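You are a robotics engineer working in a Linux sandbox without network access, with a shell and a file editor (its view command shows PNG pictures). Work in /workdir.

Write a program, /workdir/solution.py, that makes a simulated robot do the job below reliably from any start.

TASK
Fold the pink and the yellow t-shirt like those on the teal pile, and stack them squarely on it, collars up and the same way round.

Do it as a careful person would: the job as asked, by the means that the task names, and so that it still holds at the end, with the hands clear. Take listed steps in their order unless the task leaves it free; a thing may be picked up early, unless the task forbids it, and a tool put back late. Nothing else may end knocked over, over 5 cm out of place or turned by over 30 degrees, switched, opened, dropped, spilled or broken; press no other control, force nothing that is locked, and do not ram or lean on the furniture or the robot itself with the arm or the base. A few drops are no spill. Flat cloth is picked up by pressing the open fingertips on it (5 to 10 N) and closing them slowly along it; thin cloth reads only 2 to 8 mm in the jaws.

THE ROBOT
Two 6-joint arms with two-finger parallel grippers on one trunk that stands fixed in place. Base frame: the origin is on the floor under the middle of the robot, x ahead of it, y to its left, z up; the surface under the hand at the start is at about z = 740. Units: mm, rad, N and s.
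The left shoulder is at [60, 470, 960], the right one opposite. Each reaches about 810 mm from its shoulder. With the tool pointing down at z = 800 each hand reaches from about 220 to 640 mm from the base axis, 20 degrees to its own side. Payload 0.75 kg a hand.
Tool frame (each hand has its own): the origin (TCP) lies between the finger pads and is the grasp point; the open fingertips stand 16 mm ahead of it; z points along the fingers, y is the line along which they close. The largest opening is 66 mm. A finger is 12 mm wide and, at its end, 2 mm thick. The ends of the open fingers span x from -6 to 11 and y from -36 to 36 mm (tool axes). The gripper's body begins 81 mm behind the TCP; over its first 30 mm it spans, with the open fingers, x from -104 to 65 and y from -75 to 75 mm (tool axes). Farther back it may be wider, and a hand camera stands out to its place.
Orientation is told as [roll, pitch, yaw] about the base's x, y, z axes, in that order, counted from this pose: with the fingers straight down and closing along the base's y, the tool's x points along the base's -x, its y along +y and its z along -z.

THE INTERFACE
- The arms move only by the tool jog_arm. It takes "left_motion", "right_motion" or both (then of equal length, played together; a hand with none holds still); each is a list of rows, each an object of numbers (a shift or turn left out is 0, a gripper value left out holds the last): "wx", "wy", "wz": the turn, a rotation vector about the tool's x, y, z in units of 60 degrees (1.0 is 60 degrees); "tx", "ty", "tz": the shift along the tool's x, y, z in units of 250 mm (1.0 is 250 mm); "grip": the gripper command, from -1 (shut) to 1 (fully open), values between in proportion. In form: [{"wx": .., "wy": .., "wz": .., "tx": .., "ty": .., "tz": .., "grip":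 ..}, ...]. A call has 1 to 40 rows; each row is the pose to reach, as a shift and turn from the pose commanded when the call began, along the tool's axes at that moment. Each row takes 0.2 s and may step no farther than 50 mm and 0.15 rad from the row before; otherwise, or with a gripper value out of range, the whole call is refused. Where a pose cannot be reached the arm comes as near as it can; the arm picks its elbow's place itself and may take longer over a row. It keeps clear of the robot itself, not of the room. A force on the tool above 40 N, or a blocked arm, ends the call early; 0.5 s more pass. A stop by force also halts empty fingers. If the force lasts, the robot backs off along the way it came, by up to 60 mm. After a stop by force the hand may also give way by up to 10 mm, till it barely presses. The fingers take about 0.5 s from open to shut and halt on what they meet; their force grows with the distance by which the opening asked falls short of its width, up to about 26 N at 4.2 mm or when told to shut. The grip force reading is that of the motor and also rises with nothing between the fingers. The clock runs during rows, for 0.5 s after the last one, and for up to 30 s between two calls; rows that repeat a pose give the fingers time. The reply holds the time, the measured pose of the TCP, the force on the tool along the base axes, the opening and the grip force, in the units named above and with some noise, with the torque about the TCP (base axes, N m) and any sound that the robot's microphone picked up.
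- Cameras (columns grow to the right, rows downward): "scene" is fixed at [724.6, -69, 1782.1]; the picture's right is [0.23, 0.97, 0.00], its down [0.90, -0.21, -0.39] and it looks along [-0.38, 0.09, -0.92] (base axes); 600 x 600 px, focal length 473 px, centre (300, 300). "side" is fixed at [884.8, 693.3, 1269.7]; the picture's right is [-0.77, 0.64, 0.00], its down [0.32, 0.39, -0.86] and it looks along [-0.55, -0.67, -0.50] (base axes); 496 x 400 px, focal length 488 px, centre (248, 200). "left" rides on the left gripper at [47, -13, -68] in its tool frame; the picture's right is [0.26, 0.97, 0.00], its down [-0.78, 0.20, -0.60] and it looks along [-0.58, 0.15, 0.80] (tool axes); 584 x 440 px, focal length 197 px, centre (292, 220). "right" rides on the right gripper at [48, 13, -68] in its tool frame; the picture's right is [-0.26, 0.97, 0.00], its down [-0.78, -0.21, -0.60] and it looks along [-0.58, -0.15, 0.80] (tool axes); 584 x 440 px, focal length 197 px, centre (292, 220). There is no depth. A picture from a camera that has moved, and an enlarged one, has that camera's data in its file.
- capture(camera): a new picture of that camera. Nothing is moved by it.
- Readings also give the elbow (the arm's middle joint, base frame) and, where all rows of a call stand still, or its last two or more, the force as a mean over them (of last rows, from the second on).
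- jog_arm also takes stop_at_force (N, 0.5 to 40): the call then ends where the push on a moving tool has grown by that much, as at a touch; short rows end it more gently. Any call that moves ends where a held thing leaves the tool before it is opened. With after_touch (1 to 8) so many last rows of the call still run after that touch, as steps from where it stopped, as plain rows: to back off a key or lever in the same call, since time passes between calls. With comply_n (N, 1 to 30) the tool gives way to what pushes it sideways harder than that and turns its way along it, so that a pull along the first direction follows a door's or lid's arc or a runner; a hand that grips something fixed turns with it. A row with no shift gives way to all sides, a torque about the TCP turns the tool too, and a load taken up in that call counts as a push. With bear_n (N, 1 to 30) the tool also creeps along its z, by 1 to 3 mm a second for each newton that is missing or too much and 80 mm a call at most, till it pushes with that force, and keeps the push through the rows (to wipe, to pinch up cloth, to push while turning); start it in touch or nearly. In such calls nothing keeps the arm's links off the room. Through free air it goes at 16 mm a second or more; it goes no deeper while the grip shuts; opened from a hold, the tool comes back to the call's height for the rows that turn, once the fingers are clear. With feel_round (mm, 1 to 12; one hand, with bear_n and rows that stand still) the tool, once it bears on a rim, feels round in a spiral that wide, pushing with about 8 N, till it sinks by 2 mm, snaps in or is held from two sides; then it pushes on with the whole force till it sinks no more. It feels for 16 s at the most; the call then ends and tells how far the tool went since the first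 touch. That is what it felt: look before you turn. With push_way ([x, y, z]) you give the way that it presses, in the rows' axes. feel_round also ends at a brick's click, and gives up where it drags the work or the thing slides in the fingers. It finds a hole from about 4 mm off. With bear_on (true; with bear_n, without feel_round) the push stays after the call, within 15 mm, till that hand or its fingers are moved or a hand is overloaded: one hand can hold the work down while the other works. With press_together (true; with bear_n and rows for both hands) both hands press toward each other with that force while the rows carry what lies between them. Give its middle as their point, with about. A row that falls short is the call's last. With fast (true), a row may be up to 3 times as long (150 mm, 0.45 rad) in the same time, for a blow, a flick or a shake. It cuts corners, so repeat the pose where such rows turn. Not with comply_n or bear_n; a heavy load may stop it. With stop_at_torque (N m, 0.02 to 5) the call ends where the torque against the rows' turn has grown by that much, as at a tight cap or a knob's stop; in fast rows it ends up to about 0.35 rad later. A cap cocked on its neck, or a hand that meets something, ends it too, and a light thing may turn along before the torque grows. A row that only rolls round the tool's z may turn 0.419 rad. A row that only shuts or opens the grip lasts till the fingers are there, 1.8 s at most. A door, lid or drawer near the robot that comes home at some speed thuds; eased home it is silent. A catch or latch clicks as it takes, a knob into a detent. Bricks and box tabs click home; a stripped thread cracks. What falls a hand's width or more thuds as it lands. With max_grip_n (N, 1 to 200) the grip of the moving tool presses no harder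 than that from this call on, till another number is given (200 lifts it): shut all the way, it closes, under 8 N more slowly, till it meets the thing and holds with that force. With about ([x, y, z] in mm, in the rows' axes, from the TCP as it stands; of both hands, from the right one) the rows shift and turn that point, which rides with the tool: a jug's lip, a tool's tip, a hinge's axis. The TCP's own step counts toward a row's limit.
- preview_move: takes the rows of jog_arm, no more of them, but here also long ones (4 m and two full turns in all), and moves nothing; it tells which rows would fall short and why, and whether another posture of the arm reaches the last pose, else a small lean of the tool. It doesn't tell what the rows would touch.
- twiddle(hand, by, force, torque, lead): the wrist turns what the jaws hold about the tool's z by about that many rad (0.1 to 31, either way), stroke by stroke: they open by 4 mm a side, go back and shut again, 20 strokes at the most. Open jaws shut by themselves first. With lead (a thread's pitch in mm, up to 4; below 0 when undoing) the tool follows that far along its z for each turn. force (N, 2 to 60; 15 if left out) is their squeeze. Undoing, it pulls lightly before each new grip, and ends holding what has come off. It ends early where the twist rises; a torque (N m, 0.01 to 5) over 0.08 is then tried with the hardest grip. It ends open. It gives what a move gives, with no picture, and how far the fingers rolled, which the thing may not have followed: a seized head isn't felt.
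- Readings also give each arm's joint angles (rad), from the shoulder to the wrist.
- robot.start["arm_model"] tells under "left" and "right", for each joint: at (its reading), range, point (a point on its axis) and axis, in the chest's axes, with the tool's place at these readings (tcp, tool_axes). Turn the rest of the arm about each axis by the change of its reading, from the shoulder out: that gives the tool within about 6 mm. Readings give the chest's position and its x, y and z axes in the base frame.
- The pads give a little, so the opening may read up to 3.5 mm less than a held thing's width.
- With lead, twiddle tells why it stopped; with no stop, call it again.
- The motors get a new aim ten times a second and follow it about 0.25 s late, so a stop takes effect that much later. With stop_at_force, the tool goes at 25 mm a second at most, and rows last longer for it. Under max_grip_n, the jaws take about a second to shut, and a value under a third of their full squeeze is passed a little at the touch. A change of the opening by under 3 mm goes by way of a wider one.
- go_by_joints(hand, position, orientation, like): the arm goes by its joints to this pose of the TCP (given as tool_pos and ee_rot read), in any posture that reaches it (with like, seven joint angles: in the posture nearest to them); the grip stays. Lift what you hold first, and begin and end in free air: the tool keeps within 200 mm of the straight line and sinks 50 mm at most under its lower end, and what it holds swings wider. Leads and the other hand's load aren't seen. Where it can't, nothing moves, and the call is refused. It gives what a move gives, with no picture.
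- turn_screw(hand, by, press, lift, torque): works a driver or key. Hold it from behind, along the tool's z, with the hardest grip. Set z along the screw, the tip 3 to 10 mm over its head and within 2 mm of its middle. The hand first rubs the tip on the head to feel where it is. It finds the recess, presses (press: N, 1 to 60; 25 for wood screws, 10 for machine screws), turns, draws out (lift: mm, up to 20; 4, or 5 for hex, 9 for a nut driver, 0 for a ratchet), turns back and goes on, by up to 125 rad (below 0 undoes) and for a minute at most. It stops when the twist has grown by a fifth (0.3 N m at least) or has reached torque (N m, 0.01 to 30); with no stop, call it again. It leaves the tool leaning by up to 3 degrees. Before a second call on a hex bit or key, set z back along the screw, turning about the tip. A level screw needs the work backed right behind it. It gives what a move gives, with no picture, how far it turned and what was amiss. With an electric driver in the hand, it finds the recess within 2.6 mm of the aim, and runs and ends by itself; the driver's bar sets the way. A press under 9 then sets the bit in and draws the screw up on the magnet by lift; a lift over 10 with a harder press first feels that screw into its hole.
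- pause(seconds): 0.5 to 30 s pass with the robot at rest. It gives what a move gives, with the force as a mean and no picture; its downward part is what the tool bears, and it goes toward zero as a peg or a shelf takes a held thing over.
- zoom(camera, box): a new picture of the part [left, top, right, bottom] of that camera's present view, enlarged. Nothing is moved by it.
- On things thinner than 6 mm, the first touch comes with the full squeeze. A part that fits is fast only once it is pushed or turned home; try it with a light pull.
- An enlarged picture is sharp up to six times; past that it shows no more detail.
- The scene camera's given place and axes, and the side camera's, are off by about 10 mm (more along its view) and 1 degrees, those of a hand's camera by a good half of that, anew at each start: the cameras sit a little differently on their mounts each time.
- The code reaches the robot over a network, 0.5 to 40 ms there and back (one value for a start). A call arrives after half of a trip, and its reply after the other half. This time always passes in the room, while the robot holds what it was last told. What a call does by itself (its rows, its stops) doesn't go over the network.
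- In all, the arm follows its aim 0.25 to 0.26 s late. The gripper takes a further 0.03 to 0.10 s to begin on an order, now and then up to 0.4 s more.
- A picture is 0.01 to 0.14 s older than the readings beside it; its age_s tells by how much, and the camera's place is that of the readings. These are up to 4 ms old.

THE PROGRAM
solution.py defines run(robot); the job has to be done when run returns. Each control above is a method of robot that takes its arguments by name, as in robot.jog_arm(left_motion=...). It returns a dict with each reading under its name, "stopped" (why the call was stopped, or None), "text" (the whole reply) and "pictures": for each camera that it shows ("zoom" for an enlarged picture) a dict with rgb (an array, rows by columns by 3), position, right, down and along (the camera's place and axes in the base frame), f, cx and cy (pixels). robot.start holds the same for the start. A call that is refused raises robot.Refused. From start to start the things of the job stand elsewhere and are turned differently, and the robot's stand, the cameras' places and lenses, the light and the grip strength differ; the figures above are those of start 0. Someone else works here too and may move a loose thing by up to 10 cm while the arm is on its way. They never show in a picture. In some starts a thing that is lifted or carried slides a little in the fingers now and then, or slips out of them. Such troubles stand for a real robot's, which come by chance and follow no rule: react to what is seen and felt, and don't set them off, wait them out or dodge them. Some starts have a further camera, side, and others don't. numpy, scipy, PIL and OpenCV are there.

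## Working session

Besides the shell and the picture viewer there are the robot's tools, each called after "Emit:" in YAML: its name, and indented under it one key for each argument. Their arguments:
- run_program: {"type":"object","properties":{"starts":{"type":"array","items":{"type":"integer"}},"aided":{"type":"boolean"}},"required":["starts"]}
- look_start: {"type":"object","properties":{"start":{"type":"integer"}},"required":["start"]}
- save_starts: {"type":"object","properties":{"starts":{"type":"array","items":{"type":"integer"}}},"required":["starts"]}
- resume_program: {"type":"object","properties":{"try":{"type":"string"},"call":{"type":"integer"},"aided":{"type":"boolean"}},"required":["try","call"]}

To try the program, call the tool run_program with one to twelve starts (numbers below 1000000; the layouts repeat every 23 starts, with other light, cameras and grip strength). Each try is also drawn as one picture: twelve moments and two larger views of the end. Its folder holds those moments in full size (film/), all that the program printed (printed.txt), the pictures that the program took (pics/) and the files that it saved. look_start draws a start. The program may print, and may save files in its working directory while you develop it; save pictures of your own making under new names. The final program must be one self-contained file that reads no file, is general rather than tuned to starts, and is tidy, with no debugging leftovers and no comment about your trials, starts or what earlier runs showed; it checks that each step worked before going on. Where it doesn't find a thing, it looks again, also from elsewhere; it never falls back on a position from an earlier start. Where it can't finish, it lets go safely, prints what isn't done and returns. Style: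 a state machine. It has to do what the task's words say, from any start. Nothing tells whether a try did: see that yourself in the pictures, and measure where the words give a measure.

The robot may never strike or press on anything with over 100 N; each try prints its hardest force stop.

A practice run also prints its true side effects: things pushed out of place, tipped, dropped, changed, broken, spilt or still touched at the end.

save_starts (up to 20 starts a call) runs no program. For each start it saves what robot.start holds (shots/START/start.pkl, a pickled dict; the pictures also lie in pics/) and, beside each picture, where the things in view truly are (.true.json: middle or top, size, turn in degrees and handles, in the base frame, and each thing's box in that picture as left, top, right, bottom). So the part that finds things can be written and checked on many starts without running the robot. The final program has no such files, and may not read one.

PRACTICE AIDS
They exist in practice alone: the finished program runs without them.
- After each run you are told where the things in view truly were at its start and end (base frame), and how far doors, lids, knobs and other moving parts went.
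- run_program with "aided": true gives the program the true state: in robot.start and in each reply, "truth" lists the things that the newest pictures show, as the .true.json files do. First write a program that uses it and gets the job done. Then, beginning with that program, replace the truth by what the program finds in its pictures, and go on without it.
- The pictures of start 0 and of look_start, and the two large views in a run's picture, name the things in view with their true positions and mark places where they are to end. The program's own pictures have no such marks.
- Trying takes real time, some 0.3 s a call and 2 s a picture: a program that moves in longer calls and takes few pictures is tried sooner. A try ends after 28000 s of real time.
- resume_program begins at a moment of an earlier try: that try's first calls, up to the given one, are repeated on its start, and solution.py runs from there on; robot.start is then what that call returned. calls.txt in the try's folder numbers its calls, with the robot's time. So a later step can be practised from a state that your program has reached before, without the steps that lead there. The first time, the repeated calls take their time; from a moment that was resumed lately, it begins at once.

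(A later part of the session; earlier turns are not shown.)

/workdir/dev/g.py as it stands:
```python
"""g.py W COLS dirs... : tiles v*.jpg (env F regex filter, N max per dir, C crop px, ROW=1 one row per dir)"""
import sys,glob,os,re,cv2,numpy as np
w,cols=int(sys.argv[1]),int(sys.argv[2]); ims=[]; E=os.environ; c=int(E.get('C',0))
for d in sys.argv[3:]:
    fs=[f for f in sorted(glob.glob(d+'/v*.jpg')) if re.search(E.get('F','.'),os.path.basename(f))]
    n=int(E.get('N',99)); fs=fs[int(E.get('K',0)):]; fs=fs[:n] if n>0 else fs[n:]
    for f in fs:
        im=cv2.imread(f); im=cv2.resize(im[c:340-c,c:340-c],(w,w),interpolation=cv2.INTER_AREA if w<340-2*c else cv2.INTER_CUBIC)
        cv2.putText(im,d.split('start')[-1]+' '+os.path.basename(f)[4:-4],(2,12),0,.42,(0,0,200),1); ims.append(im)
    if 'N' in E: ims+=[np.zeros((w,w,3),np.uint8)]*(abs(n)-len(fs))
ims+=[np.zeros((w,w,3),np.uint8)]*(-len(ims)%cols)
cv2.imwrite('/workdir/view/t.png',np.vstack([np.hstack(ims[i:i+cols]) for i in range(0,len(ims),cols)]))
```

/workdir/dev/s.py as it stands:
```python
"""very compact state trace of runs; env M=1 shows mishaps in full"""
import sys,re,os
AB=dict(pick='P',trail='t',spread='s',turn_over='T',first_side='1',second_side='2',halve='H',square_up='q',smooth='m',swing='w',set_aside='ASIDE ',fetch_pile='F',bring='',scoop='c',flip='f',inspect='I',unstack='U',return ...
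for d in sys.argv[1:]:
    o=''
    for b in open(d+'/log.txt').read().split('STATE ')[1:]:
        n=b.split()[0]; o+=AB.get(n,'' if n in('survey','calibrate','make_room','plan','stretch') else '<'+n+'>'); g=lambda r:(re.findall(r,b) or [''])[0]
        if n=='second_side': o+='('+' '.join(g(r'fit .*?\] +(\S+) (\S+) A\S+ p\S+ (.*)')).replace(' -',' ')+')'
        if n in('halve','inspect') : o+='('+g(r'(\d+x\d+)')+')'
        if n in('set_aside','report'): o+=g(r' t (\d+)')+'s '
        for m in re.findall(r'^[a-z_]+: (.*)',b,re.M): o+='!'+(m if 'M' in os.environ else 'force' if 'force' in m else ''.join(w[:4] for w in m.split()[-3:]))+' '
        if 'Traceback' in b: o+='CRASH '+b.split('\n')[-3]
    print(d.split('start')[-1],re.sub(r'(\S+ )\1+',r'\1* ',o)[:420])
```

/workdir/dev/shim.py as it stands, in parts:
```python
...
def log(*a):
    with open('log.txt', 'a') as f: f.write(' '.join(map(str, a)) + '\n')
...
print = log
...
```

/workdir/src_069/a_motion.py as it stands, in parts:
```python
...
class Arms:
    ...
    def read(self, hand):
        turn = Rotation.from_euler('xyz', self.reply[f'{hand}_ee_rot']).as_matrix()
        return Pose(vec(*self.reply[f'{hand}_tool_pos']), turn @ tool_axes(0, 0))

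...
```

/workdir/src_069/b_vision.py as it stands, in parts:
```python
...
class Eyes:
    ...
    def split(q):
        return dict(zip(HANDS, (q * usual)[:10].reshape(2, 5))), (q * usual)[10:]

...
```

Emit:
run_program:
  starts: [151,152,157,162,163,166,167,170,179,181,187,188]

```text
start 151: the program ran to its end; ended at 429 s after 361 calls; force stops 0; side effects: none; picture: runs/069_start151/film.png
truly, at the start (base frame, mm): pink t-shirt middle [426.0, 336.0, 766.0], its own corners (two of the hem, then the upper outer ends) [[444.0, 334.0, 741.0], [398.0, 382.0, 741.0], [368.0, 412.0, 745.0], [507.0, 280.0, 741.0]], the middle of its top edge [399.0, 448.0, 741.0], 24% lying open; yellow t-shirt middle [392.0, -418.0, 766.0], its own corners (two of the hem, then the upper outer ends) [[379.0, -404.0, 741.0], [383.0, -471.0, 741.0], [385.0, -513.0, 745.0], [368.0, -322.0, 741.0]], the middle of its top edge [339.0, -520.0, 741.0], 24% lying open
truly, at the end (base frame, mm): pink t-shirt middle [639.0, -389.0, 812.0], its own corners (two of the hem, then the upper outer ends) [[742.0, -342.0, 804.0], [733.0, -426.0, 798.0], [623.0, -355.0, 810.0], [683.0, -399.0, 805.0]], the middle of its top edge [740.0, -385.0, 804.0], 24% lying open; yellow t-shirt middle [643.0, -390.0, 791.0], its own corners (two of the hem, then the upper outer ends) [[750.0, -330.0, 786.0], [745.0, -447.0, 788.0], [687.0, -398.0, 787.0], [631.0, -440.0, 792.0]], the middle of its top edge [747.0, -381.0, 786.0], 30% lying open; folded teal t-shirt middle [646.0, -382.0, 771.0], turned -90.0 degrees; folded teal t-shirt middle [656.0, -379.0, 750.0], turned -93.0 degrees

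start 152: the program ran to its end; ended at 499 s after 398 calls; force stops 0; side effects: none; picture: runs/069_start152/film.png
truly, at the start (base frame, mm): pink t-shirt middle [436.0, 349.0, 766.0], its own corners (two of the hem, then the upper outer ends) [[455.0, 348.0, 741.0], [406.0, 393.0, 741.0], [375.0, 422.0, 745.0], [521.0, 296.0, 741.0]], the middle of its top edge [404.0, 459.0, 741.0], 24% lying open; yellow t-shirt middle [357.0, -345.0, 766.0], its own corners (two of the hem, then the upper outer ends) [[339.0, -338.0, 741.0], [370.0, -397.0, 741.0], [390.0, -434.0, 745.0], [295.0, -268.0, 741.0]], the middle of its top edge [351.0, -460.0, 741.0], 24% lying open
truly, at the end (base frame, mm): pink t-shirt middle [626.0, -396.0, 814.0], its own corners (two of the hem, then the upper outer ends) [[727.0, -356.0, 809.0], [708.0, -474.0, 805.0], [616.0, -362.0, 811.0], [666.0, -394.0, 809.0]], the middle of its top edge [725.0, -397.0, 807.0], 25% lying open; yellow t-shirt middle [630.0, -391.0, 792.0], its own corners (two of the hem, then the upper outer ends) [[737.0, -380.0, 790.0], [709.0, -456.0, 793.0], [690.0, -397.0, 790.0], [618.0, -438.0, 803.0]], the middle of its top edge [743.0, -387.0, 787.0], 27% lying open; folded teal t-shirt middle [638.0, -389.0, 771.0], turned -92.0 degrees; folded teal t-shirt middle [648.0, -388.0, 750.0], turned -95.0 degrees

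start 157: the program ran to its end; ended at 464 s after 377 calls; force stops 0; side effects: none; picture: runs/069_start157/film.png
truly, at the start (base frame, mm): pink t-shirt middle [570.0, 234.0, 766.0], its own corners (two of the hem, then the upper outer ends) [[589.0, 232.0, 741.0], [544.0, 280.0, 741.0], [514.0, 311.0, 745.0], [651.0, 176.0, 741.0]], the middle of its top edge [545.0, 346.0, 741.0], 24% lying open; yellow t-shirt middle [468.0, -435.0, 766.0], its own corners (two of the hem, then the upper outer ends) [[456.0, -421.0, 741.0], [454.0, -487.0, 741.0], [454.0, -529.0, 745.0], [451.0, -338.0, 741.0]], the middle of its top edge [407.0, -533.0, 741.0], 24% lying open
truly, at the end (base frame, mm): pink t-shirt middle [732.0, -475.0, 813.0], its own corners (two of the hem, then the upper outer ends) [[832.0, -422.0, 803.0], [810.0, -521.0, 800.0], [720.0, -421.0, 815.0], [793.0, -480.0, 818.0]], the middle of its top edge [828.0, -471.0, 813.0], 24% lying open; yellow t-shirt middle [740.0, -494.0, 790.0], its own corners (two of the hem, then the upper outer ends) [[624.0, -402.0, 752.0], [803.0, -402.0, 787.0], [751.0, -445.0, 788.0], [772.0, -489.0, 796.0]], the middle of its top edge [755.0, -405.0, 788.0], 32% lying open; folded teal t-shirt middle [739.0, -478.0, 771.0], turned -92.0 degrees; folded teal t-shirt middle [749.0, -476.0, 750.0], turned -94.0 degrees

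start 162: the program ran to its end; ended at 470 s after 386 calls; force stops 0; side effects: none; picture: runs/069_start162/film.png
truly, at the start (base frame, mm): pink t-shirt middle [484.0, 434.0, 766.0], its own corners (two of the hem, then the upper outer ends) [[498.0, 422.0, 741.0], [487.0, 488.0, 741.0], [480.0, 529.0, 745.0], [519.0, 342.0, 741.0]], the middle of its top edge [525.0, 542.0, 741.0], 24% lying open; yellow t-shirt middle [427.0, -356.0, 766.0], its own corners (two of the hem, then the upper outer ends) [[413.0, -344.0, 741.0], [424.0, -410.0, 741.0], [431.0, -451.0, 745.0], [392.0, -264.0, 741.0]], the middle of its top edge [386.0, -464.0, 741.0], 24% lying open
truly, at the end (base frame, mm): pink t-shirt middle [685.0, -348.0, 814.0], its own corners (two of the hem, then the upper outer ends) [[771.0, -320.0, 808.0], [785.0, -381.0, 808.0], [678.0, -311.0, 815.0], [725.0, -356.0, 809.0]], the middle of its top edge [789.0, -349.0, 801.0], 25% lying open; yellow t-shirt middle [691.0, -342.0, 791.0], its own corners (two of the hem, then the upper outer ends) [[800.0, -327.0, 787.0], [785.0, -422.0, 792.0], [747.0, -350.0, 792.0], [696.0, -378.0, 792.0]], the middle of its top edge [800.0, -332.0, 792.0], 28% lying open; folded teal t-shirt middle [690.0, -344.0, 771.0], turned -93.0 degrees; folded teal t-shirt middle [700.0, -344.0, 750.0], turned -95.0 degrees

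start 163: the program ran to its end; ended at 476 s after 394 calls; force stops 0; side effects: none; picture: runs/069_start163/film.png
truly, at the start (base frame, mm): pink t-shirt middle [501.0, 382.0, 766.0], its own corners (two of the hem, then the upper outer ends) [[519.0, 378.0, 741.0], [479.0, 431.0, 741.0], [453.0, 464.0, 745.0], [575.0, 317.0, 741.0]], the middle of its top edge [487.0, 496.0, 741.0], 24% lying open; yellow t-shirt middle [427.0, -300.0, 766.0], its own corners (two of the hem, then the upper outer ends) [[416.0, -285.0, 741.0], [412.0, -352.0, 741.0], [410.0, -394.0, 745.0], [414.0, -202.0, 741.0]], the middle of its top edge [363.0, -395.0, 741.0], 24% lying open
truly, at the end (base frame, mm): pink t-shirt middle [665.0, -313.0, 814.0], its own corners (two of the hem, then the upper outer ends) [[754.0, -237.0, 799.0], [763.0, -336.0, 810.0], [655.0, -279.0, 807.0], [693.0, -290.0, 810.0]], the middle of its top edge [756.0, -291.0, 816.0], 26% lying open; yellow t-shirt middle [664.0, -327.0, 791.0], its own corners (two of the hem, then the upper outer ends) [[771.0, -293.0, 786.0], [774.0, -380.0, 790.0], [659.0, -337.0, 786.0], [657.0, -352.0, 796.0]], the middle of its top edge [765.0, -297.0, 798.0], 29% lying open; folded teal t-shirt middle [663.0, -322.0, 771.0], turned -82.0 degrees; folded teal t-shirt middle [675.0, -310.0, 750.0], turned -84.0 degrees

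start 166: the program ran to its end; ended at 490 s after 398 calls; force stops 0; side effects: none; picture: runs/069_start166/film.png
truly, at the start (base frame, mm): pink t-shirt middle [487.0, 393.0, 766.0], its own corners (two of the hem, then the upper outer ends) [[503.0, 382.0, 741.0], [484.0, 446.0, 741.0], [472.0, 486.0, 745.0], [533.0, 305.0, 741.0]], the middle of its top edge [515.0, 504.0, 741.0], 24% lying open; yellow t-shirt middle [421.0, -310.0, 766.0], its own corners (two of the hem, then the upper outer ends) [[406.0, -299.0, 741.0], [421.0, -364.0, 741.0], [431.0, -405.0, 745.0], [380.0, -220.0, 741.0]], the middle of its top edge [386.0, -420.0, 741.0], 24% lying open
truly, at the end (base frame, mm): pink t-shirt middle [681.0, -335.0, 815.0], its own corners (two of the hem, then the upper outer ends) [[784.0, -272.0, 809.0], [771.0, -397.0, 805.0], [675.0, -301.0, 812.0], [735.0, -314.0, 812.0]], the middle of its top edge [777.0, -335.0, 801.0], 25% lying open; yellow t-shirt middle [679.0, -330.0, 792.0], its own corners (two of the hem, then the upper outer ends) [[791.0, -260.0, 774.0], [775.0, -427.0, 783.0], [690.0, -339.0, 788.0], [672.0, -367.0, 792.0]], the middle of its top edge [789.0, -310.0, 784.0], 28% lying open; folded teal t-shirt middle [680.0, -331.0, 771.0], turned -89.0 degrees; folded teal t-shirt middle [690.0, -328.0, 750.0], turned -92.0 degrees

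start 167: the program ran to its end; ended at 495 s after 401 calls; force stops 3, the hardest at 48 N; side effects: none; picture: runs/069_start167/film.png
truly, at the start (base frame, mm): pink t-shirt middle [359.0, 367.0, 766.0], its own corners (two of the hem, then the upper outer ends) [[377.0, 361.0, 741.0], [343.0, 418.0, 741.0], [320.0, 454.0, 745.0], [426.0, 294.0, 741.0]], the middle of its top edge [358.0, 482.0, 741.0], 24% lying open; yellow t-shirt middle [315.0, -416.0, 766.0], its own corners (two of the hem, then the upper outer ends) [[298.0, -408.0, 741.0], [325.0, -469.0, 741.0], [342.0, -507.0, 745.0], [258.0, -335.0, 741.0]], the middle of its top edge [301.0, -530.0, 741.0], 24% lying open
truly, at the end (base frame, mm): pink t-shirt middle [593.0, -439.0, 811.0], its own corners (two of the hem, then the upper outer ends) [[651.0, -334.0, 791.0], [679.0, -507.0, 798.0], [597.0, -408.0, 806.0], [606.0, -446.0, 806.0]], the middle of its top edge [690.0, -435.0, 795.0], 28% lying open; yellow t-shirt middle [592.0, -431.0, 791.0], its own corners (two of the hem, then the upper outer ends) [[685.0, -379.0, 788.0], [673.0, -469.0, 794.0], [632.0, -443.0, 787.0], [607.0, -457.0, 793.0]], the middle of its top edge [700.0, -407.0, 783.0], 29% lying open; folded teal t-shirt middle [596.0, -443.0, 771.0], turned -87.0 degrees; folded teal t-shirt middle [606.0, -436.0, 750.0], turned -90.0 degrees

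start 170: the program ran to its end; ended at 443 s after 330 calls; force stops 1, the hardest at 40 N; side effects: yellow shirt is still touched; picture: runs/069_start170/film.png
truly, at the start (base frame, mm): pink t-shirt middle [537.0, 344.0, 766.0], its own corners (two of the hem, then the upper outer ends) [[552.0, 333.0, 741.0], [534.0, 397.0, 741.0], [522.0, 438.0, 745.0], [582.0, 255.0, 741.0]], the middle of its top edge [566.0, 455.0, 741.0], 24% lying open; yellow t-shirt middle [470.0, -344.0, 766.0], its own corners (two of the hem, then the upper outer ends) [[459.0, -328.0, 741.0], [453.0, -394.0, 741.0], [449.0, -436.0, 745.0], [461.0, -245.0, 741.0]], the middle of its top edge [402.0, -436.0, 741.0], 24% lying open
truly, at the end (base frame, mm): pink t-shirt middle [460.0, 491.0, 753.0], its own corners (two of the hem, then the upper outer ends) [[346.0, 591.0, 745.0], [355.0, 445.0, 743.0], [472.0, 539.0, 746.0], [412.0, 486.0, 763.0]], the middle of its top edge [365.0, 477.0, 742.0], 26% lying open; yellow t-shirt middle [476.0, 18.0, 746.0], its own corners (two of the hem, then the upper outer ends) [[543.0, -169.0, 742.0], [351.0, -134.0, 744.0], [449.0, 134.0, 760.0], [696.0, 58.0, 749.0]], the middle of its top edge [483.0, 200.0, 742.0], 70% lying open; folded teal t-shirt middle [755.0, -390.0, 750.0], turned -91.0 degrees; folded teal t-shirt middle [745.0, -394.0, 771.0], turned -89.0 degrees

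start 179: the program ran to its end; ended at 484 s after 401 calls; force stops 0; side effects: none; picture: runs/069_start179/film.png
truly, at the start (base frame, mm): pink t-shirt middle [619.0, 335.0, 766.0], its own corners (two of the hem, then the upper outer ends) [[636.0, 329.0, 741.0], [601.0, 386.0, 741.0], [578.0, 421.0, 745.0], [686.0, 263.0, 741.0]], the middle of its top edge [615.0, 450.0, 741.0], 24% lying open; yellow t-shirt middle [529.0, -388.0, 766.0], its own corners (two of the hem, then the upper outer ends) [[517.0, -374.0, 741.0], [517.0, -440.0, 741.0], [517.0, -483.0, 745.0], [510.0, -291.0, 741.0]], the middle of its top edge [470.0, -487.0, 741.0], 24% lying open
truly, at the end (base frame, mm): pink t-shirt middle [770.0, -432.0, 815.0], its own corners (two of the hem, then the upper outer ends) [[872.0, -386.0, 818.0], [860.0, -489.0, 804.0], [759.0, -377.0, 821.0], [783.0, -371.0, 813.0]], the middle of its top edge [876.0, -417.0, 817.0], 26% lying open; yellow t-shirt middle [778.0, -434.0, 792.0], its own corners (two of the hem, then the upper outer ends) [[883.0, -435.0, 783.0], [875.0, -489.0, 796.0], [805.0, -490.0, 792.0], [778.0, -469.0, 804.0]], the middle of its top edge [883.0, -426.0, 799.0], 24% lying open; folded teal t-shirt middle [773.0, -429.0, 771.0], turned -93.0 degrees; folded teal t-shirt middle [783.0, -429.0, 750.0], turned -96.0 degrees

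start 181: the program ran to its end; ended at 368 s after 280 calls; force stops 5, the hardest at 40 N; side effects: pink shirt on the floor; picture: runs/069_start181/film.png
truly, at the start (base frame, mm): pink t-shirt middle [625.0, 449.0, 766.0], its own corners (two of the hem, then the upper outer ends) [[644.0, 444.0, 741.0], [605.0, 498.0, 741.0], [581.0, 533.0, 745.0], [697.0, 380.0, 741.0]], the middle of its top edge [616.0, 563.0, 741.0], 24% lying open; yellow t-shirt middle [601.0, -428.0, 766.0], its own corners (two of the hem, then the upper outer ends) [[586.0, -416.0, 741.0], [599.0, -482.0, 741.0], [608.0, -523.0, 745.0], [563.0, -337.0, 741.0]], the middle of its top edge [563.0, -537.0, 741.0], 24% lying open
truly, at the end (base frame, mm): pink t-shirt middle [397.0, 228.0, 15.0], its own corners (two of the hem, then the upper outer ends) [[250.0, 228.0, 2.0], [357.0, 341.0, 10.0], [401.0, 220.0, 8.0], [298.0, 172.0, 16.0]], the middle of its top edge [399.0, 337.0, 18.0], 35% lying open; yellow t-shirt middle [599.0, -517.0, 760.0], its own corners (two of the hem, then the upper outer ends) [[571.0, -499.0, 741.0], [600.0, -573.0, 741.0], [608.0, -614.0, 746.0], [562.0, -409.0, 741.0]], the middle of its top edge [566.0, -625.0, 742.0], 26% lying open

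start 187: the program ran to its end; ended at 549 s after 459 calls; force stops 4, the hardest at 40 N; side effects: none; picture: runs/069_start187/film.png
truly, at the start (base frame, mm): pink t-shirt middle [630.0, 354.0, 766.0], its own corners (two of the hem, then the upper outer ends) [[646.0, 345.0, 741.0], [621.0, 407.0, 741.0], [605.0, 446.0, 745.0], [684.0, 271.0, 741.0]], the middle of its top edge [647.0, 468.0, 741.0], 24% lying open; yellow t-shirt middle [550.0, -397.0, 766.0], its own corners (two of the hem, then the upper outer ends) [[535.0, -386.0, 741.0], [550.0, -451.0, 741.0], [561.0, -492.0, 745.0], [508.0, -307.0, 741.0]], the middle of its top edge [516.0, -507.0, 741.0], 24% lying open
truly, at the end (base frame, mm): pink t-shirt middle [838.0, -382.0, 812.0], its own corners (two of the hem, then the upper outer ends) [[932.0, -303.0, 804.0], [884.0, -427.0, 805.0], [823.0, -345.0, 820.0], [862.0, -309.0, 811.0]], the middle of its top edge [923.0, -414.0, 807.0], 23% lying open; yellow t-shirt middle [846.0, -417.0, 792.0], its own corners (two of the hem, then the upper outer ends) [[952.0, -361.0, 768.0], [949.0, -481.0, 783.0], [869.0, -470.0, 814.0], [834.0, -436.0, 795.0]], the middle of its top edge [933.0, -408.0, 787.0], 25% lying open; folded teal t-shirt middle [838.0, -424.0, 771.0], turned -96.0 degrees; folded teal t-shirt middle [849.0, -425.0, 750.0], turned -99.0 degrees

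start 188: the program ran to its end; ended at 447 s after 320 calls; force stops 0; side effects: yellow shirt is still touched; picture: runs/069_start188/film.png
truly, at the start (base frame, mm): pink t-shirt middle [646.0, 426.0, 766.0], its own corners (two of the hem, then the upper outer ends) [[665.0, 425.0, 741.0], [616.0, 470.0, 741.0], [585.0, 499.0, 745.0], [730.0, 373.0, 741.0]], the middle of its top edge [614.0, 536.0, 741.0], 24% lying open; yellow t-shirt middle [554.0, -267.0, 766.0], its own corners (two of the hem, then the upper outer ends) [[540.0, -255.0, 741.0], [553.0, -321.0, 741.0], [563.0, -362.0, 745.0], [516.0, -176.0, 741.0]], the middle of its top edge [518.0, -376.0, 741.0], 24% lying open
truly, at the end (base frame, mm): pink t-shirt middle [563.0, 493.0, 754.0], its own corners (two of the hem, then the upper outer ends) [[452.0, 526.0, 751.0], [469.0, 455.0, 754.0], [579.0, 533.0, 747.0], [565.0, 551.0, 755.0]], the middle of its top edge [472.0, 476.0, 742.0], 22% lying open; yellow t-shirt middle [555.0, 11.0, 748.0], its own corners (two of the hem, then the upper outer ends) [[646.0, -188.0, 743.0], [481.0, -202.0, 753.0], [490.0, 67.0, 745.0], [754.0, 119.0, 749.0]], the middle of its top edge [514.0, 203.0, 742.0], 63% lying open; folded teal t-shirt middle [855.0, -340.0, 750.0], turned -91.0 degrees; folded teal t-shirt middle [845.0, -344.0, 771.0], turned -89.0 degrees
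```

```bash
cd /workdir; python3 dev/s.py runs/069*
```

```text
151 PtssTsT12(-92 100/97 82 96 92)qH(412x169)mmwwASIDE 180s PtsssT12(87 100/99 67 92 88)qH(408x177)mmwwFwc<lift>f<withdraw>I(191x209)wc<lift>f<withdraw>I(196x180)REND427s 
152 PtssTsT12(-92 100/96 92 102 98)qH(416x171)mmmwwASIDE 196s PtsssT12(90 100/98 76 99 91)qH(418x174)mmmmwwFwc<lift>f<withdraw>I(207x186)wc<lift>f<withdraw>I(190x188)REND496s 
157 PtssTsT12(-91 100/98 77 99 99)qH(401x164)mmwwASIDE 182s PtsssT12(89 100/98 76 98 88)qH(400x169)mmmwwFwc<lift>f<withdraw>I(224x197)wc<lift>f<withdraw>I(192x178)REND462s 
162 PtsssTsT12(-91 100/96 82 95 95)qH(411x174)mmwwASIDE 199s PtsssT12(90 100/95 81 99 86)qH(403x173)mmwwFwc<lift>f<withdraw>I(194x192)wc<lift>f<withdraw>!outofreac I(204x180)REND468s 
163 PtssTsT12(-93 100/100 85 95 95)qH(413x170)mmmwwASIDE 204s PtssTsTsT12(88 100/100 80 96 90)qH(417x169)mmwwFwc<lift>f<withdraw>I(189x207)wc<lift>f<withdraw>I(184x204)REND474s 
166 PtsssTsT12(-92 100/93 77 87 90)qH(405x164)mmwwASIDE 196s Ptss!catctheclot tssT12(89 99/100 75 93 93)qH(413x164)mmwwFwc<lift>f<withdraw>I(193x197)wc<lift>f<withdraw>I(201x179)REND488s 
167 PtssTsT12(-88 100/100 75 89 89)qH(405x179)mmmwwASIDE 196s P!catctheclot tstssT12(87 100/100 75 96 94)qH(406x174)mmmwwFwc<lift>f<withdraw>I(205x202)wwc<lift>f<withdraw>I(189x226)REND493s 
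170 PtssTsT12(-93 100/98 78 91 96)qH(408x166)mmwwASIDE 182s PtsssT12(90 100/99 70 90 96)qH(407x170)mmmw<begin_anew>Pt!outofreac * PtssssT
179 PtsssTsT12(-90 100/100 77 96 99)qH(409x169)mmwwASIDE 191s PtsssT12(89 99/100 89 105 89)qH(420x160)mmwwFwc<lift>f<withdraw>!outofreac I(194x168)wc<lift>f<withdraw>!outofreac I(201x187)REND481s 
181 PtsssTsT12(-87 100/97 51 82 94)qH(411x168)mmmmw!themeasone w<begin_anew>P!catctheclot * PEND367s 
187 PtsssTsT12(-88 100/92 80 92 90)qH(414x174)mmwwASIDE 213s PtssssT12(93 100/99 * 109 101)qH(411x177)mmwwFwc<lift>f<withdraw>!outofreac I(183x184)wc!force * c<lift>f<withdraw>I(175x194)REND546s 
188 PtsssTsT12(-89 100/100 63 87 95)qH(410x162)mmwwASIDE 199s PtsssT12(87 100/97 81 84 82)qH(393x169)mmmm<begin_anew>Pt!thelefthand tssT
```

```bash
cd /workdir && sed -i "s/flip='f',/flip='f',lift='',withdraw='',begin_anew=' ANEW ',/" dev/s.py; rm -f view/t.png; F='inspect|final' N=5 C=50 python3 dev/g.py 180 10 runs/069_start1{51,52,57,62,63,66,67,79,87}; cp view/t.png view/a.png; grep -h -B1 "^withdraw:" runs/069*/log.txt | grep -o "(\[.*" | cut -c1-300
F='halve|smooth|swing' N=-10 C=70 python3 dev/g.py 180 10 runs/069_start1{57,70,81,88}; cp view/t.png view/b.png
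```

```text
(['left hand out of reach, approached as far as the arm can: row 15 (row 15: joint 2 at its end (1 is at the shoulder); short by 25.0 mm and 0.0 rad)'], [[0.801, 1.229, 0.0, 0.62, 1.271, 0.733, 2.822], [0.084, 0.724, 0.0, 1.962, 1.604, 1.159, 2.066]])
(['left hand out of reach, approached as far as the arm can: row 1 (row 1: joint 2 at its end (1 is at the shoulder); short by 28.0 mm and 0.052 rad)'], [[0.871, 1.232, 0.0, 0.663, 1.279, 0.283, 2.838], [0.091, 0.843, 0.0, 1.714, 1.587, 1.171, 2.199]])
(['left hand out of reach, approached as far as the arm can: row 14 (row 14: joint 2 at its end (1 is at the shoulder); short by 30.0 mm and 0.0 rad)'], [[0.801, 1.229, 0.0, 0.642, 1.333, 0.567, 2.847], [0.054, 0.805, 0.0, 1.745, 1.529, 1.183, 2.227]])
(['left hand out of reach, approached as far as the arm can: row 14 (row 14: joint 2 at its end (1 is at the shoulder); short by 25.0 mm and 0.0 rad)'], [[0.738, 1.229, 0.0, 0.684, 1.421, 0.457, 2.787], [0.175, 0.974, 0.0, 1.407, 1.477, 1.189, 2.388]])
```

View /workdir/view/a.png

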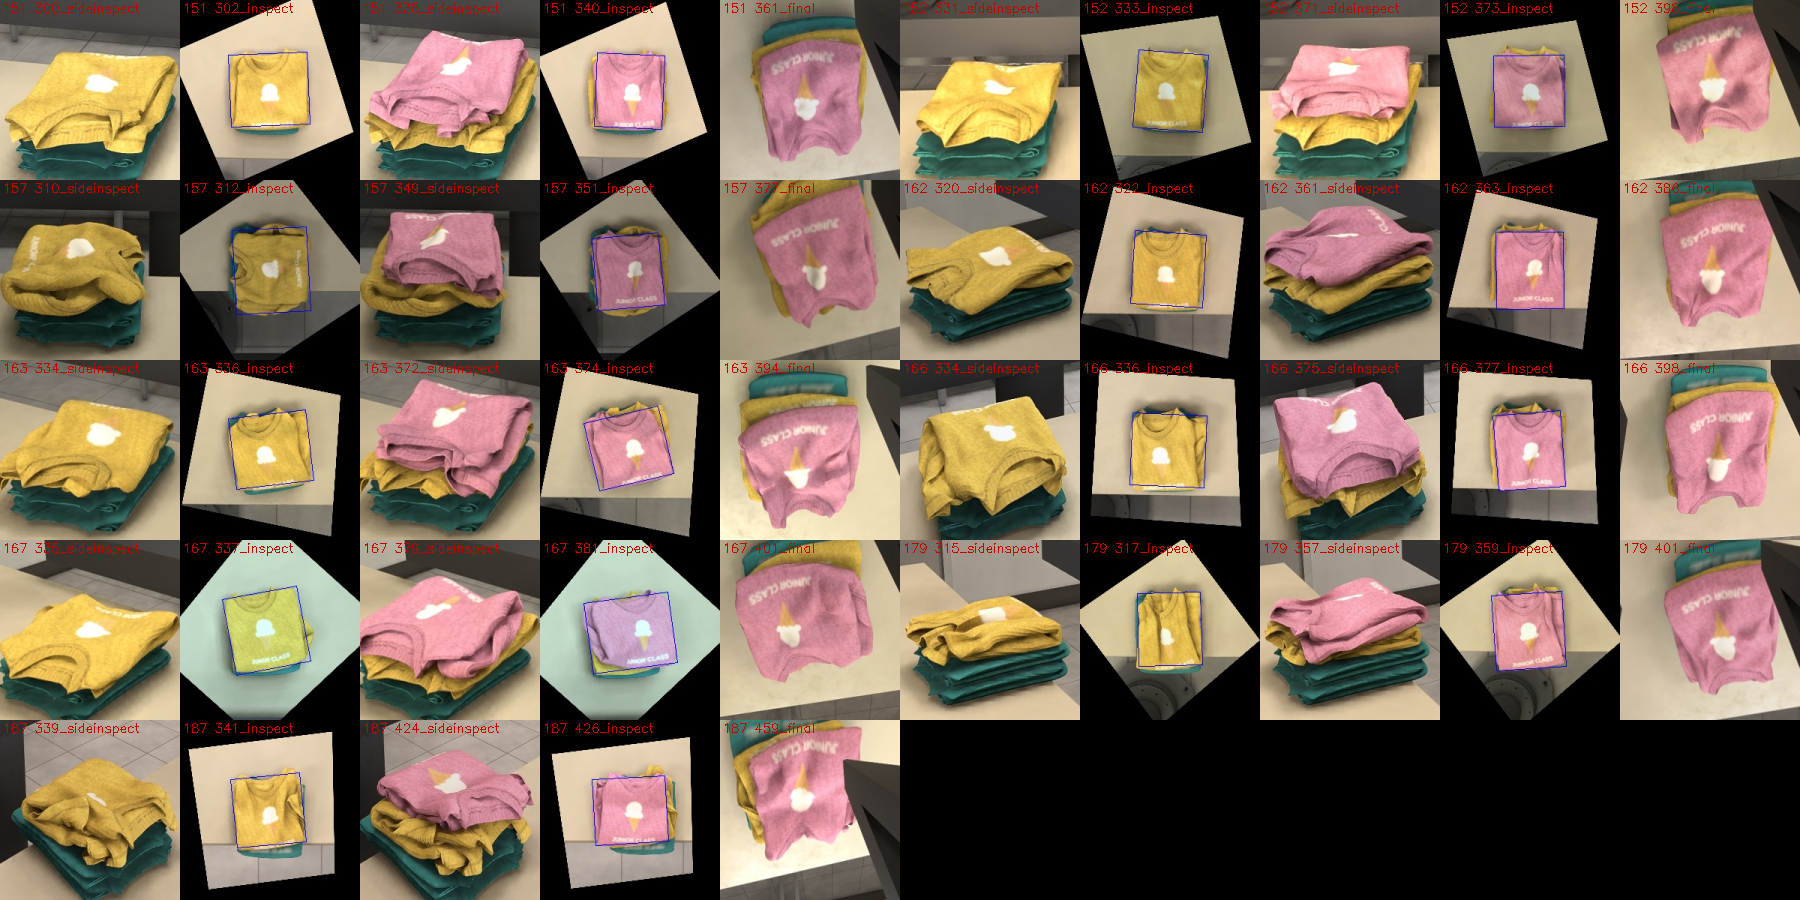

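View /workdir/view/b.png

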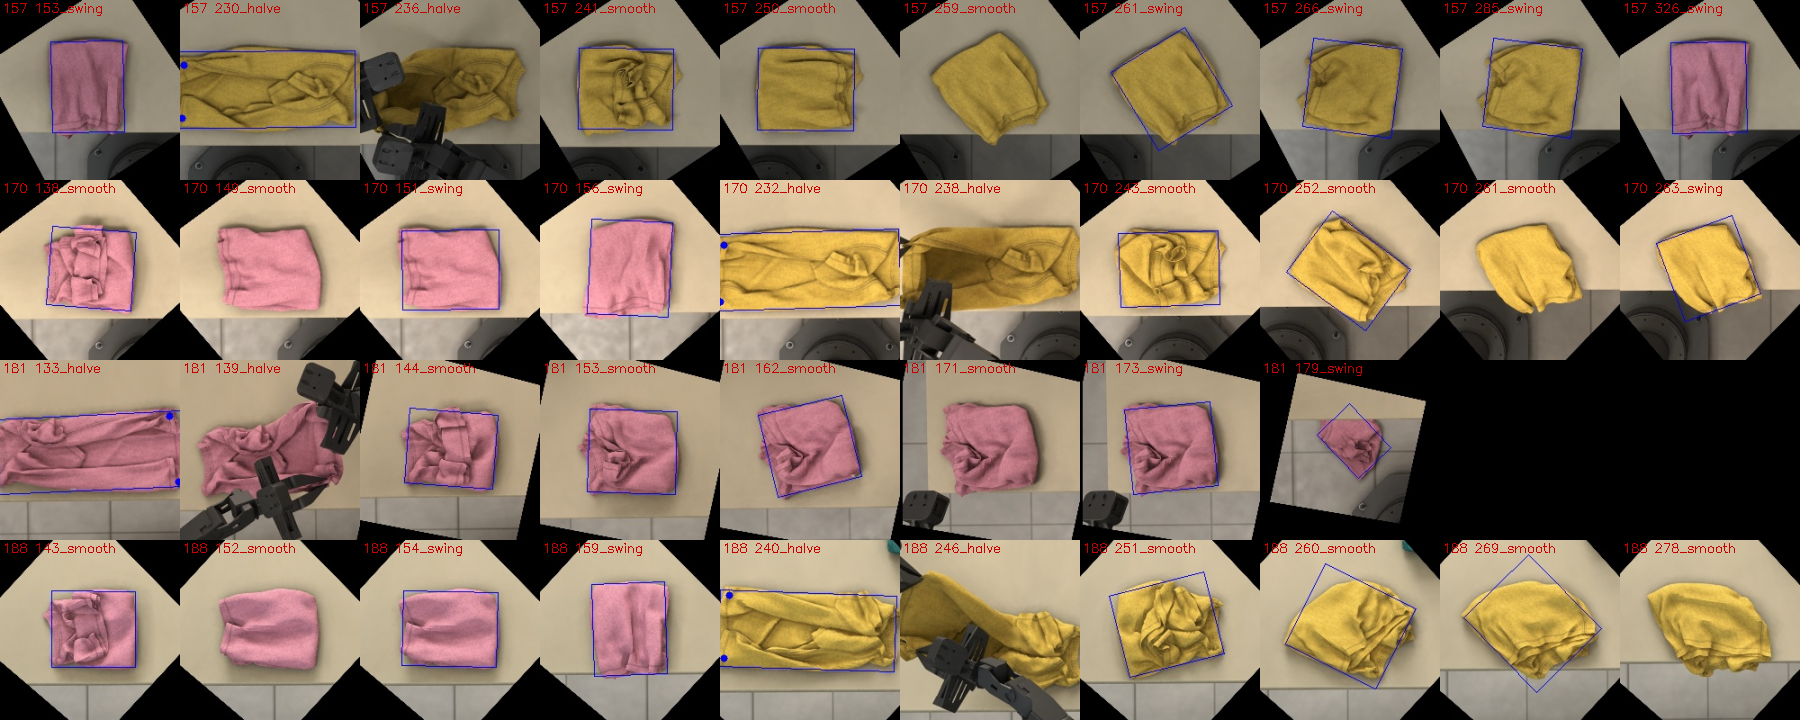

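```bash
cd /workdir && cat > dev/b.py <<'E'
"""b.py RUNDIR STATE N [maxlines]: print the Nth block of a state"""
import sys,re
B=[b for b in open(sys.argv[1]+'/log.txt').read().split('STATE ') if b.startswith(sys.argv[2]+' ')]
for n in sys.argv[3].split(','):
    for l in B[int(n)].strip().split('\n')[:int(sys.argv[4]) if len(sys.argv)>4 else 99]:
        l=re.sub(r'(\d)\.(?=[ \],])',r'\1',l); l=re.sub(r' +',' ',l).replace('[ ','['); l=re.sub(r'mv#(\d+) t\S+',r'\1',l); l=re.sub(r'\(the readings.*|; the commanded.*','',l).replace('the force on the tool passed its limit at','F'); print(l[:230])
E
python3 dev/b.py runs/069_start181 swing 0; python3 dev/b.py runs/069_start157 smooth 1; python3 dev/b.py runs/069_start170 smooth 2;  python3 dev/b.py runs/069_start170 smooth 0; python3 dev/b.py runs/069_start188 halve 1; for s in 167 170 187; do awk '/^STATE/{s=$2} /stopped in|approached/&&/mv#/{print s,$0}' runs/069_start$s/log.txt | tr -s ' ' | sed 's/e\[0. 0. 0.\]//g;s/the force on the tool passed its limit//;s/(the readings.*//;s/, approached as far as the arm can//' | cut -c1-220; done
```

```text
swing call 171 t 225.7
 box [540 651] 96 190x188 ext [215 205]
 174 l:[591 696 50] e[0 -7 -2] Fz2 w0.0 r:[335 205 50] e[1 -1 -3] Fz4 w0.0 
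 176 l:[519 271 11] e[0 0 0] Fz1 w0.0 r:[437 152 -6] e[0 0 0] Fz1 w0.0 stopped in row 22 (right hand): the arm was blocked (hand on something outside)
swing: a move ended early: stopped in row 22 (right hand): the arm was blocked (hand on something outside)
 177 l:[334 482 243] e[3 2 -2] Fz2 w32.8 r:[324 -476 240] e[-6 4 -5] Fz2 w32.9
smooth call 144 t 174.9
smooth call 241 t 299.8
 box [446 -70] 271 221x164 ext [244 178]
 244 l:[438 12 14] e[-6 -1 8] Fz14 w65.9 r:[442 -41 19] e[-5 -4 -8] Fz7 w65.8 
 245 l:[437 17 73] e[-7 3 -23] Fz-5 w65.9 r:[448 -228 92] e[-3 1 -12] Fz-5 w65.9 
 246 l:[415 11 12] e[-2 -1 6] Fz14 w43.1 r:[391 -45 20] e[-1 -6 -7] Fz6 w42.8 
 247 l:[412 17 71] e[-5 4 -24] Fz-6 w43.1 r:[392 -229 91] e[-5 1 -13] Fz-5 w42.8 
 248 l:[470 17 8] e[-2 3 2] Fz17 w43.4 r:[499 -41 19] e[-2 -5 -8] Fz5 w42.8 
 249 l:[470 20 74] e[-2 5 -21] Fz-6 w43.0 r:[501 -225 88] e[-5 2 -17] Fz-5 w42.8 
 250 l:[324 480 231] e[-5 -0 -14] Fz-4 w43.0 r:[322 -477 238] e[-7 3 -7] Fz-5 w42.8
smooth call 136 t 160.0
 box [452 38] 86 187x176 ext [205 192]
 141 l:[449 30 21] e[-3 7 -6] Fz7 w65.7 r:[446 -25 12] e[-1 3 6] Fz16 w65.8 
 142 l:[459 183 87] e[-5 4 -18] Fz-5 w65.8 r:[440 -31 76] e[-7 -3 -20] Fz-5 w65.8 
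 143 l:[503 21 18] e[-4 2 -9] Fz7 w43.0 r:[472 -27 11] e[-3 3 5] Fz14 w43.1 
 144 l:[513 173 84] e[-6 -2 -20] Fz-6 w43.0 r:[467 -32 72] e[-8 -1 -24] Fz-6 w43.0 
 145 l:[392 32 18] e[-5 5 -8] Fz5 w43.0 r:[417 -24 12] e[-3 1 6] Fz13 w43.0 
 146 l:[405 183 93] e[-5 -0 -11] Fz-5 w43.0 r:[413 -28 76] e[-7 -2 -20] Fz-5 w43.0 
 147 l:[329 480 234] e[-0 -0 -11] Fz-4 w43.0 r:[321 -477 236] e[-9 3 -9] Fz-5 w43.0
halve call 238 t 315.3
 box [568 -69] 448 393x169 ext [411 181]
 pinch {'left': array([648, 104]), 'right': array([508, 116])}
 241 l:[650 102 50] e[0 3 1] Fz3 w42.6 r:[504 112 49] e[-3 1 -1] Fz7 w42.8 
 243 l:[647 93 8] e[8 -9 23] Fz8 w3.4 r:[511 108 9] e[8 7 22] Fz6 w2.4 
 244 l:[647 169 214] e[-0 -2 -21] Fz-5 w3.4 r:[520 180 209] e[4 -2 -29] Fz-6 w2.3 
 247 l:[624 -18 18] e[4 6 -11] Fz-8 w3.3 r:[506 -25 19] e[-4 4 -9] Fz-6 w2.3 
 248 l:[620 -20 109] e[1 4 -21] Fz-5 w0.3 r:[502 -27 114] e[-8 1 -15] Fz-7 w0.1 
 249 l:[330 479 249] e[-0 -1 4] Fz2 w0.3 r:[329 -477 240] e[-0 3 -5] Fz-5 w0.1
pick mv#181 t210.9 l:[198. 757. 287.]  Fz1 w65.4 r:[ 266. -338. 4.]  Fz5 w15.2 stopped in row 4 (right hand):  at 48 N 
pick mv#183 t213.4 l:[197. 756. 285.]  Fz0 w65.4 r:[ 266. -345. 4.]  Fz5 w22.6 stopped in row 6 (right hand):  at 46 N 
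pick mv#185 t216.1 l:[196. 756. 282.]  Fz0 w65.4 r:[ 267. -348. 4.]  Fz4 w4.9 stopped in row 6 (right hand):  at 43 N 
halve mv#260 t329.1 l:[481. 188. 10.] e[ 5. -10. 15.] Fz21 w4.6 r:[365. 199. 7.]  Fz10 w7.8 (['right hand out of reach: row 1 (row 1: joint 2 at its end (1 is at the shoulder); short by 11.0 mm and 0.035 rad)'], [[0.459,
halve mv#129 t148.6 l:[ 398. -186. 12.]  Fz-1 w3.6 r:[ 515. -179. 9.]  Fz-1 w10.0 stopped in row 4 (left hand):  at 40 N 
withdraw mv#334 t419.6 l:[ 569. -109. 85.]  Fz9 w0.1 r:[ 565. -187. 55.] e[-3. 10. 6.] Fz8 w6.9 (['left hand out of reach: row 14 (row 14: joint 2 at its end (1 is at the shoulder); short by 25.0 mm and 0.0 rad)'], [[0.7
scoop mv#366 t448.7 l:[497. 249. 26.]  Fz0 w61.0 r:[513. 89. 27.]  Fz-1 w60.1 stopped in row 1 (right hand):  at 40 N 
scoop mv#377 t460.8 l:[507. 254. 26.]  Fz-0 w60.3 r:[522. 85. 27.]  Fz-1 w59.9 stopped in row 1 (right hand):  at 40 N 
scoop mv#388 t472.8 l:[521. 254. 26.]  Fz1 w60.7 r:[537. 85. 27.]  Fz-1 w59.7 stopped in row 1 (right hand):  at 40 N 
```

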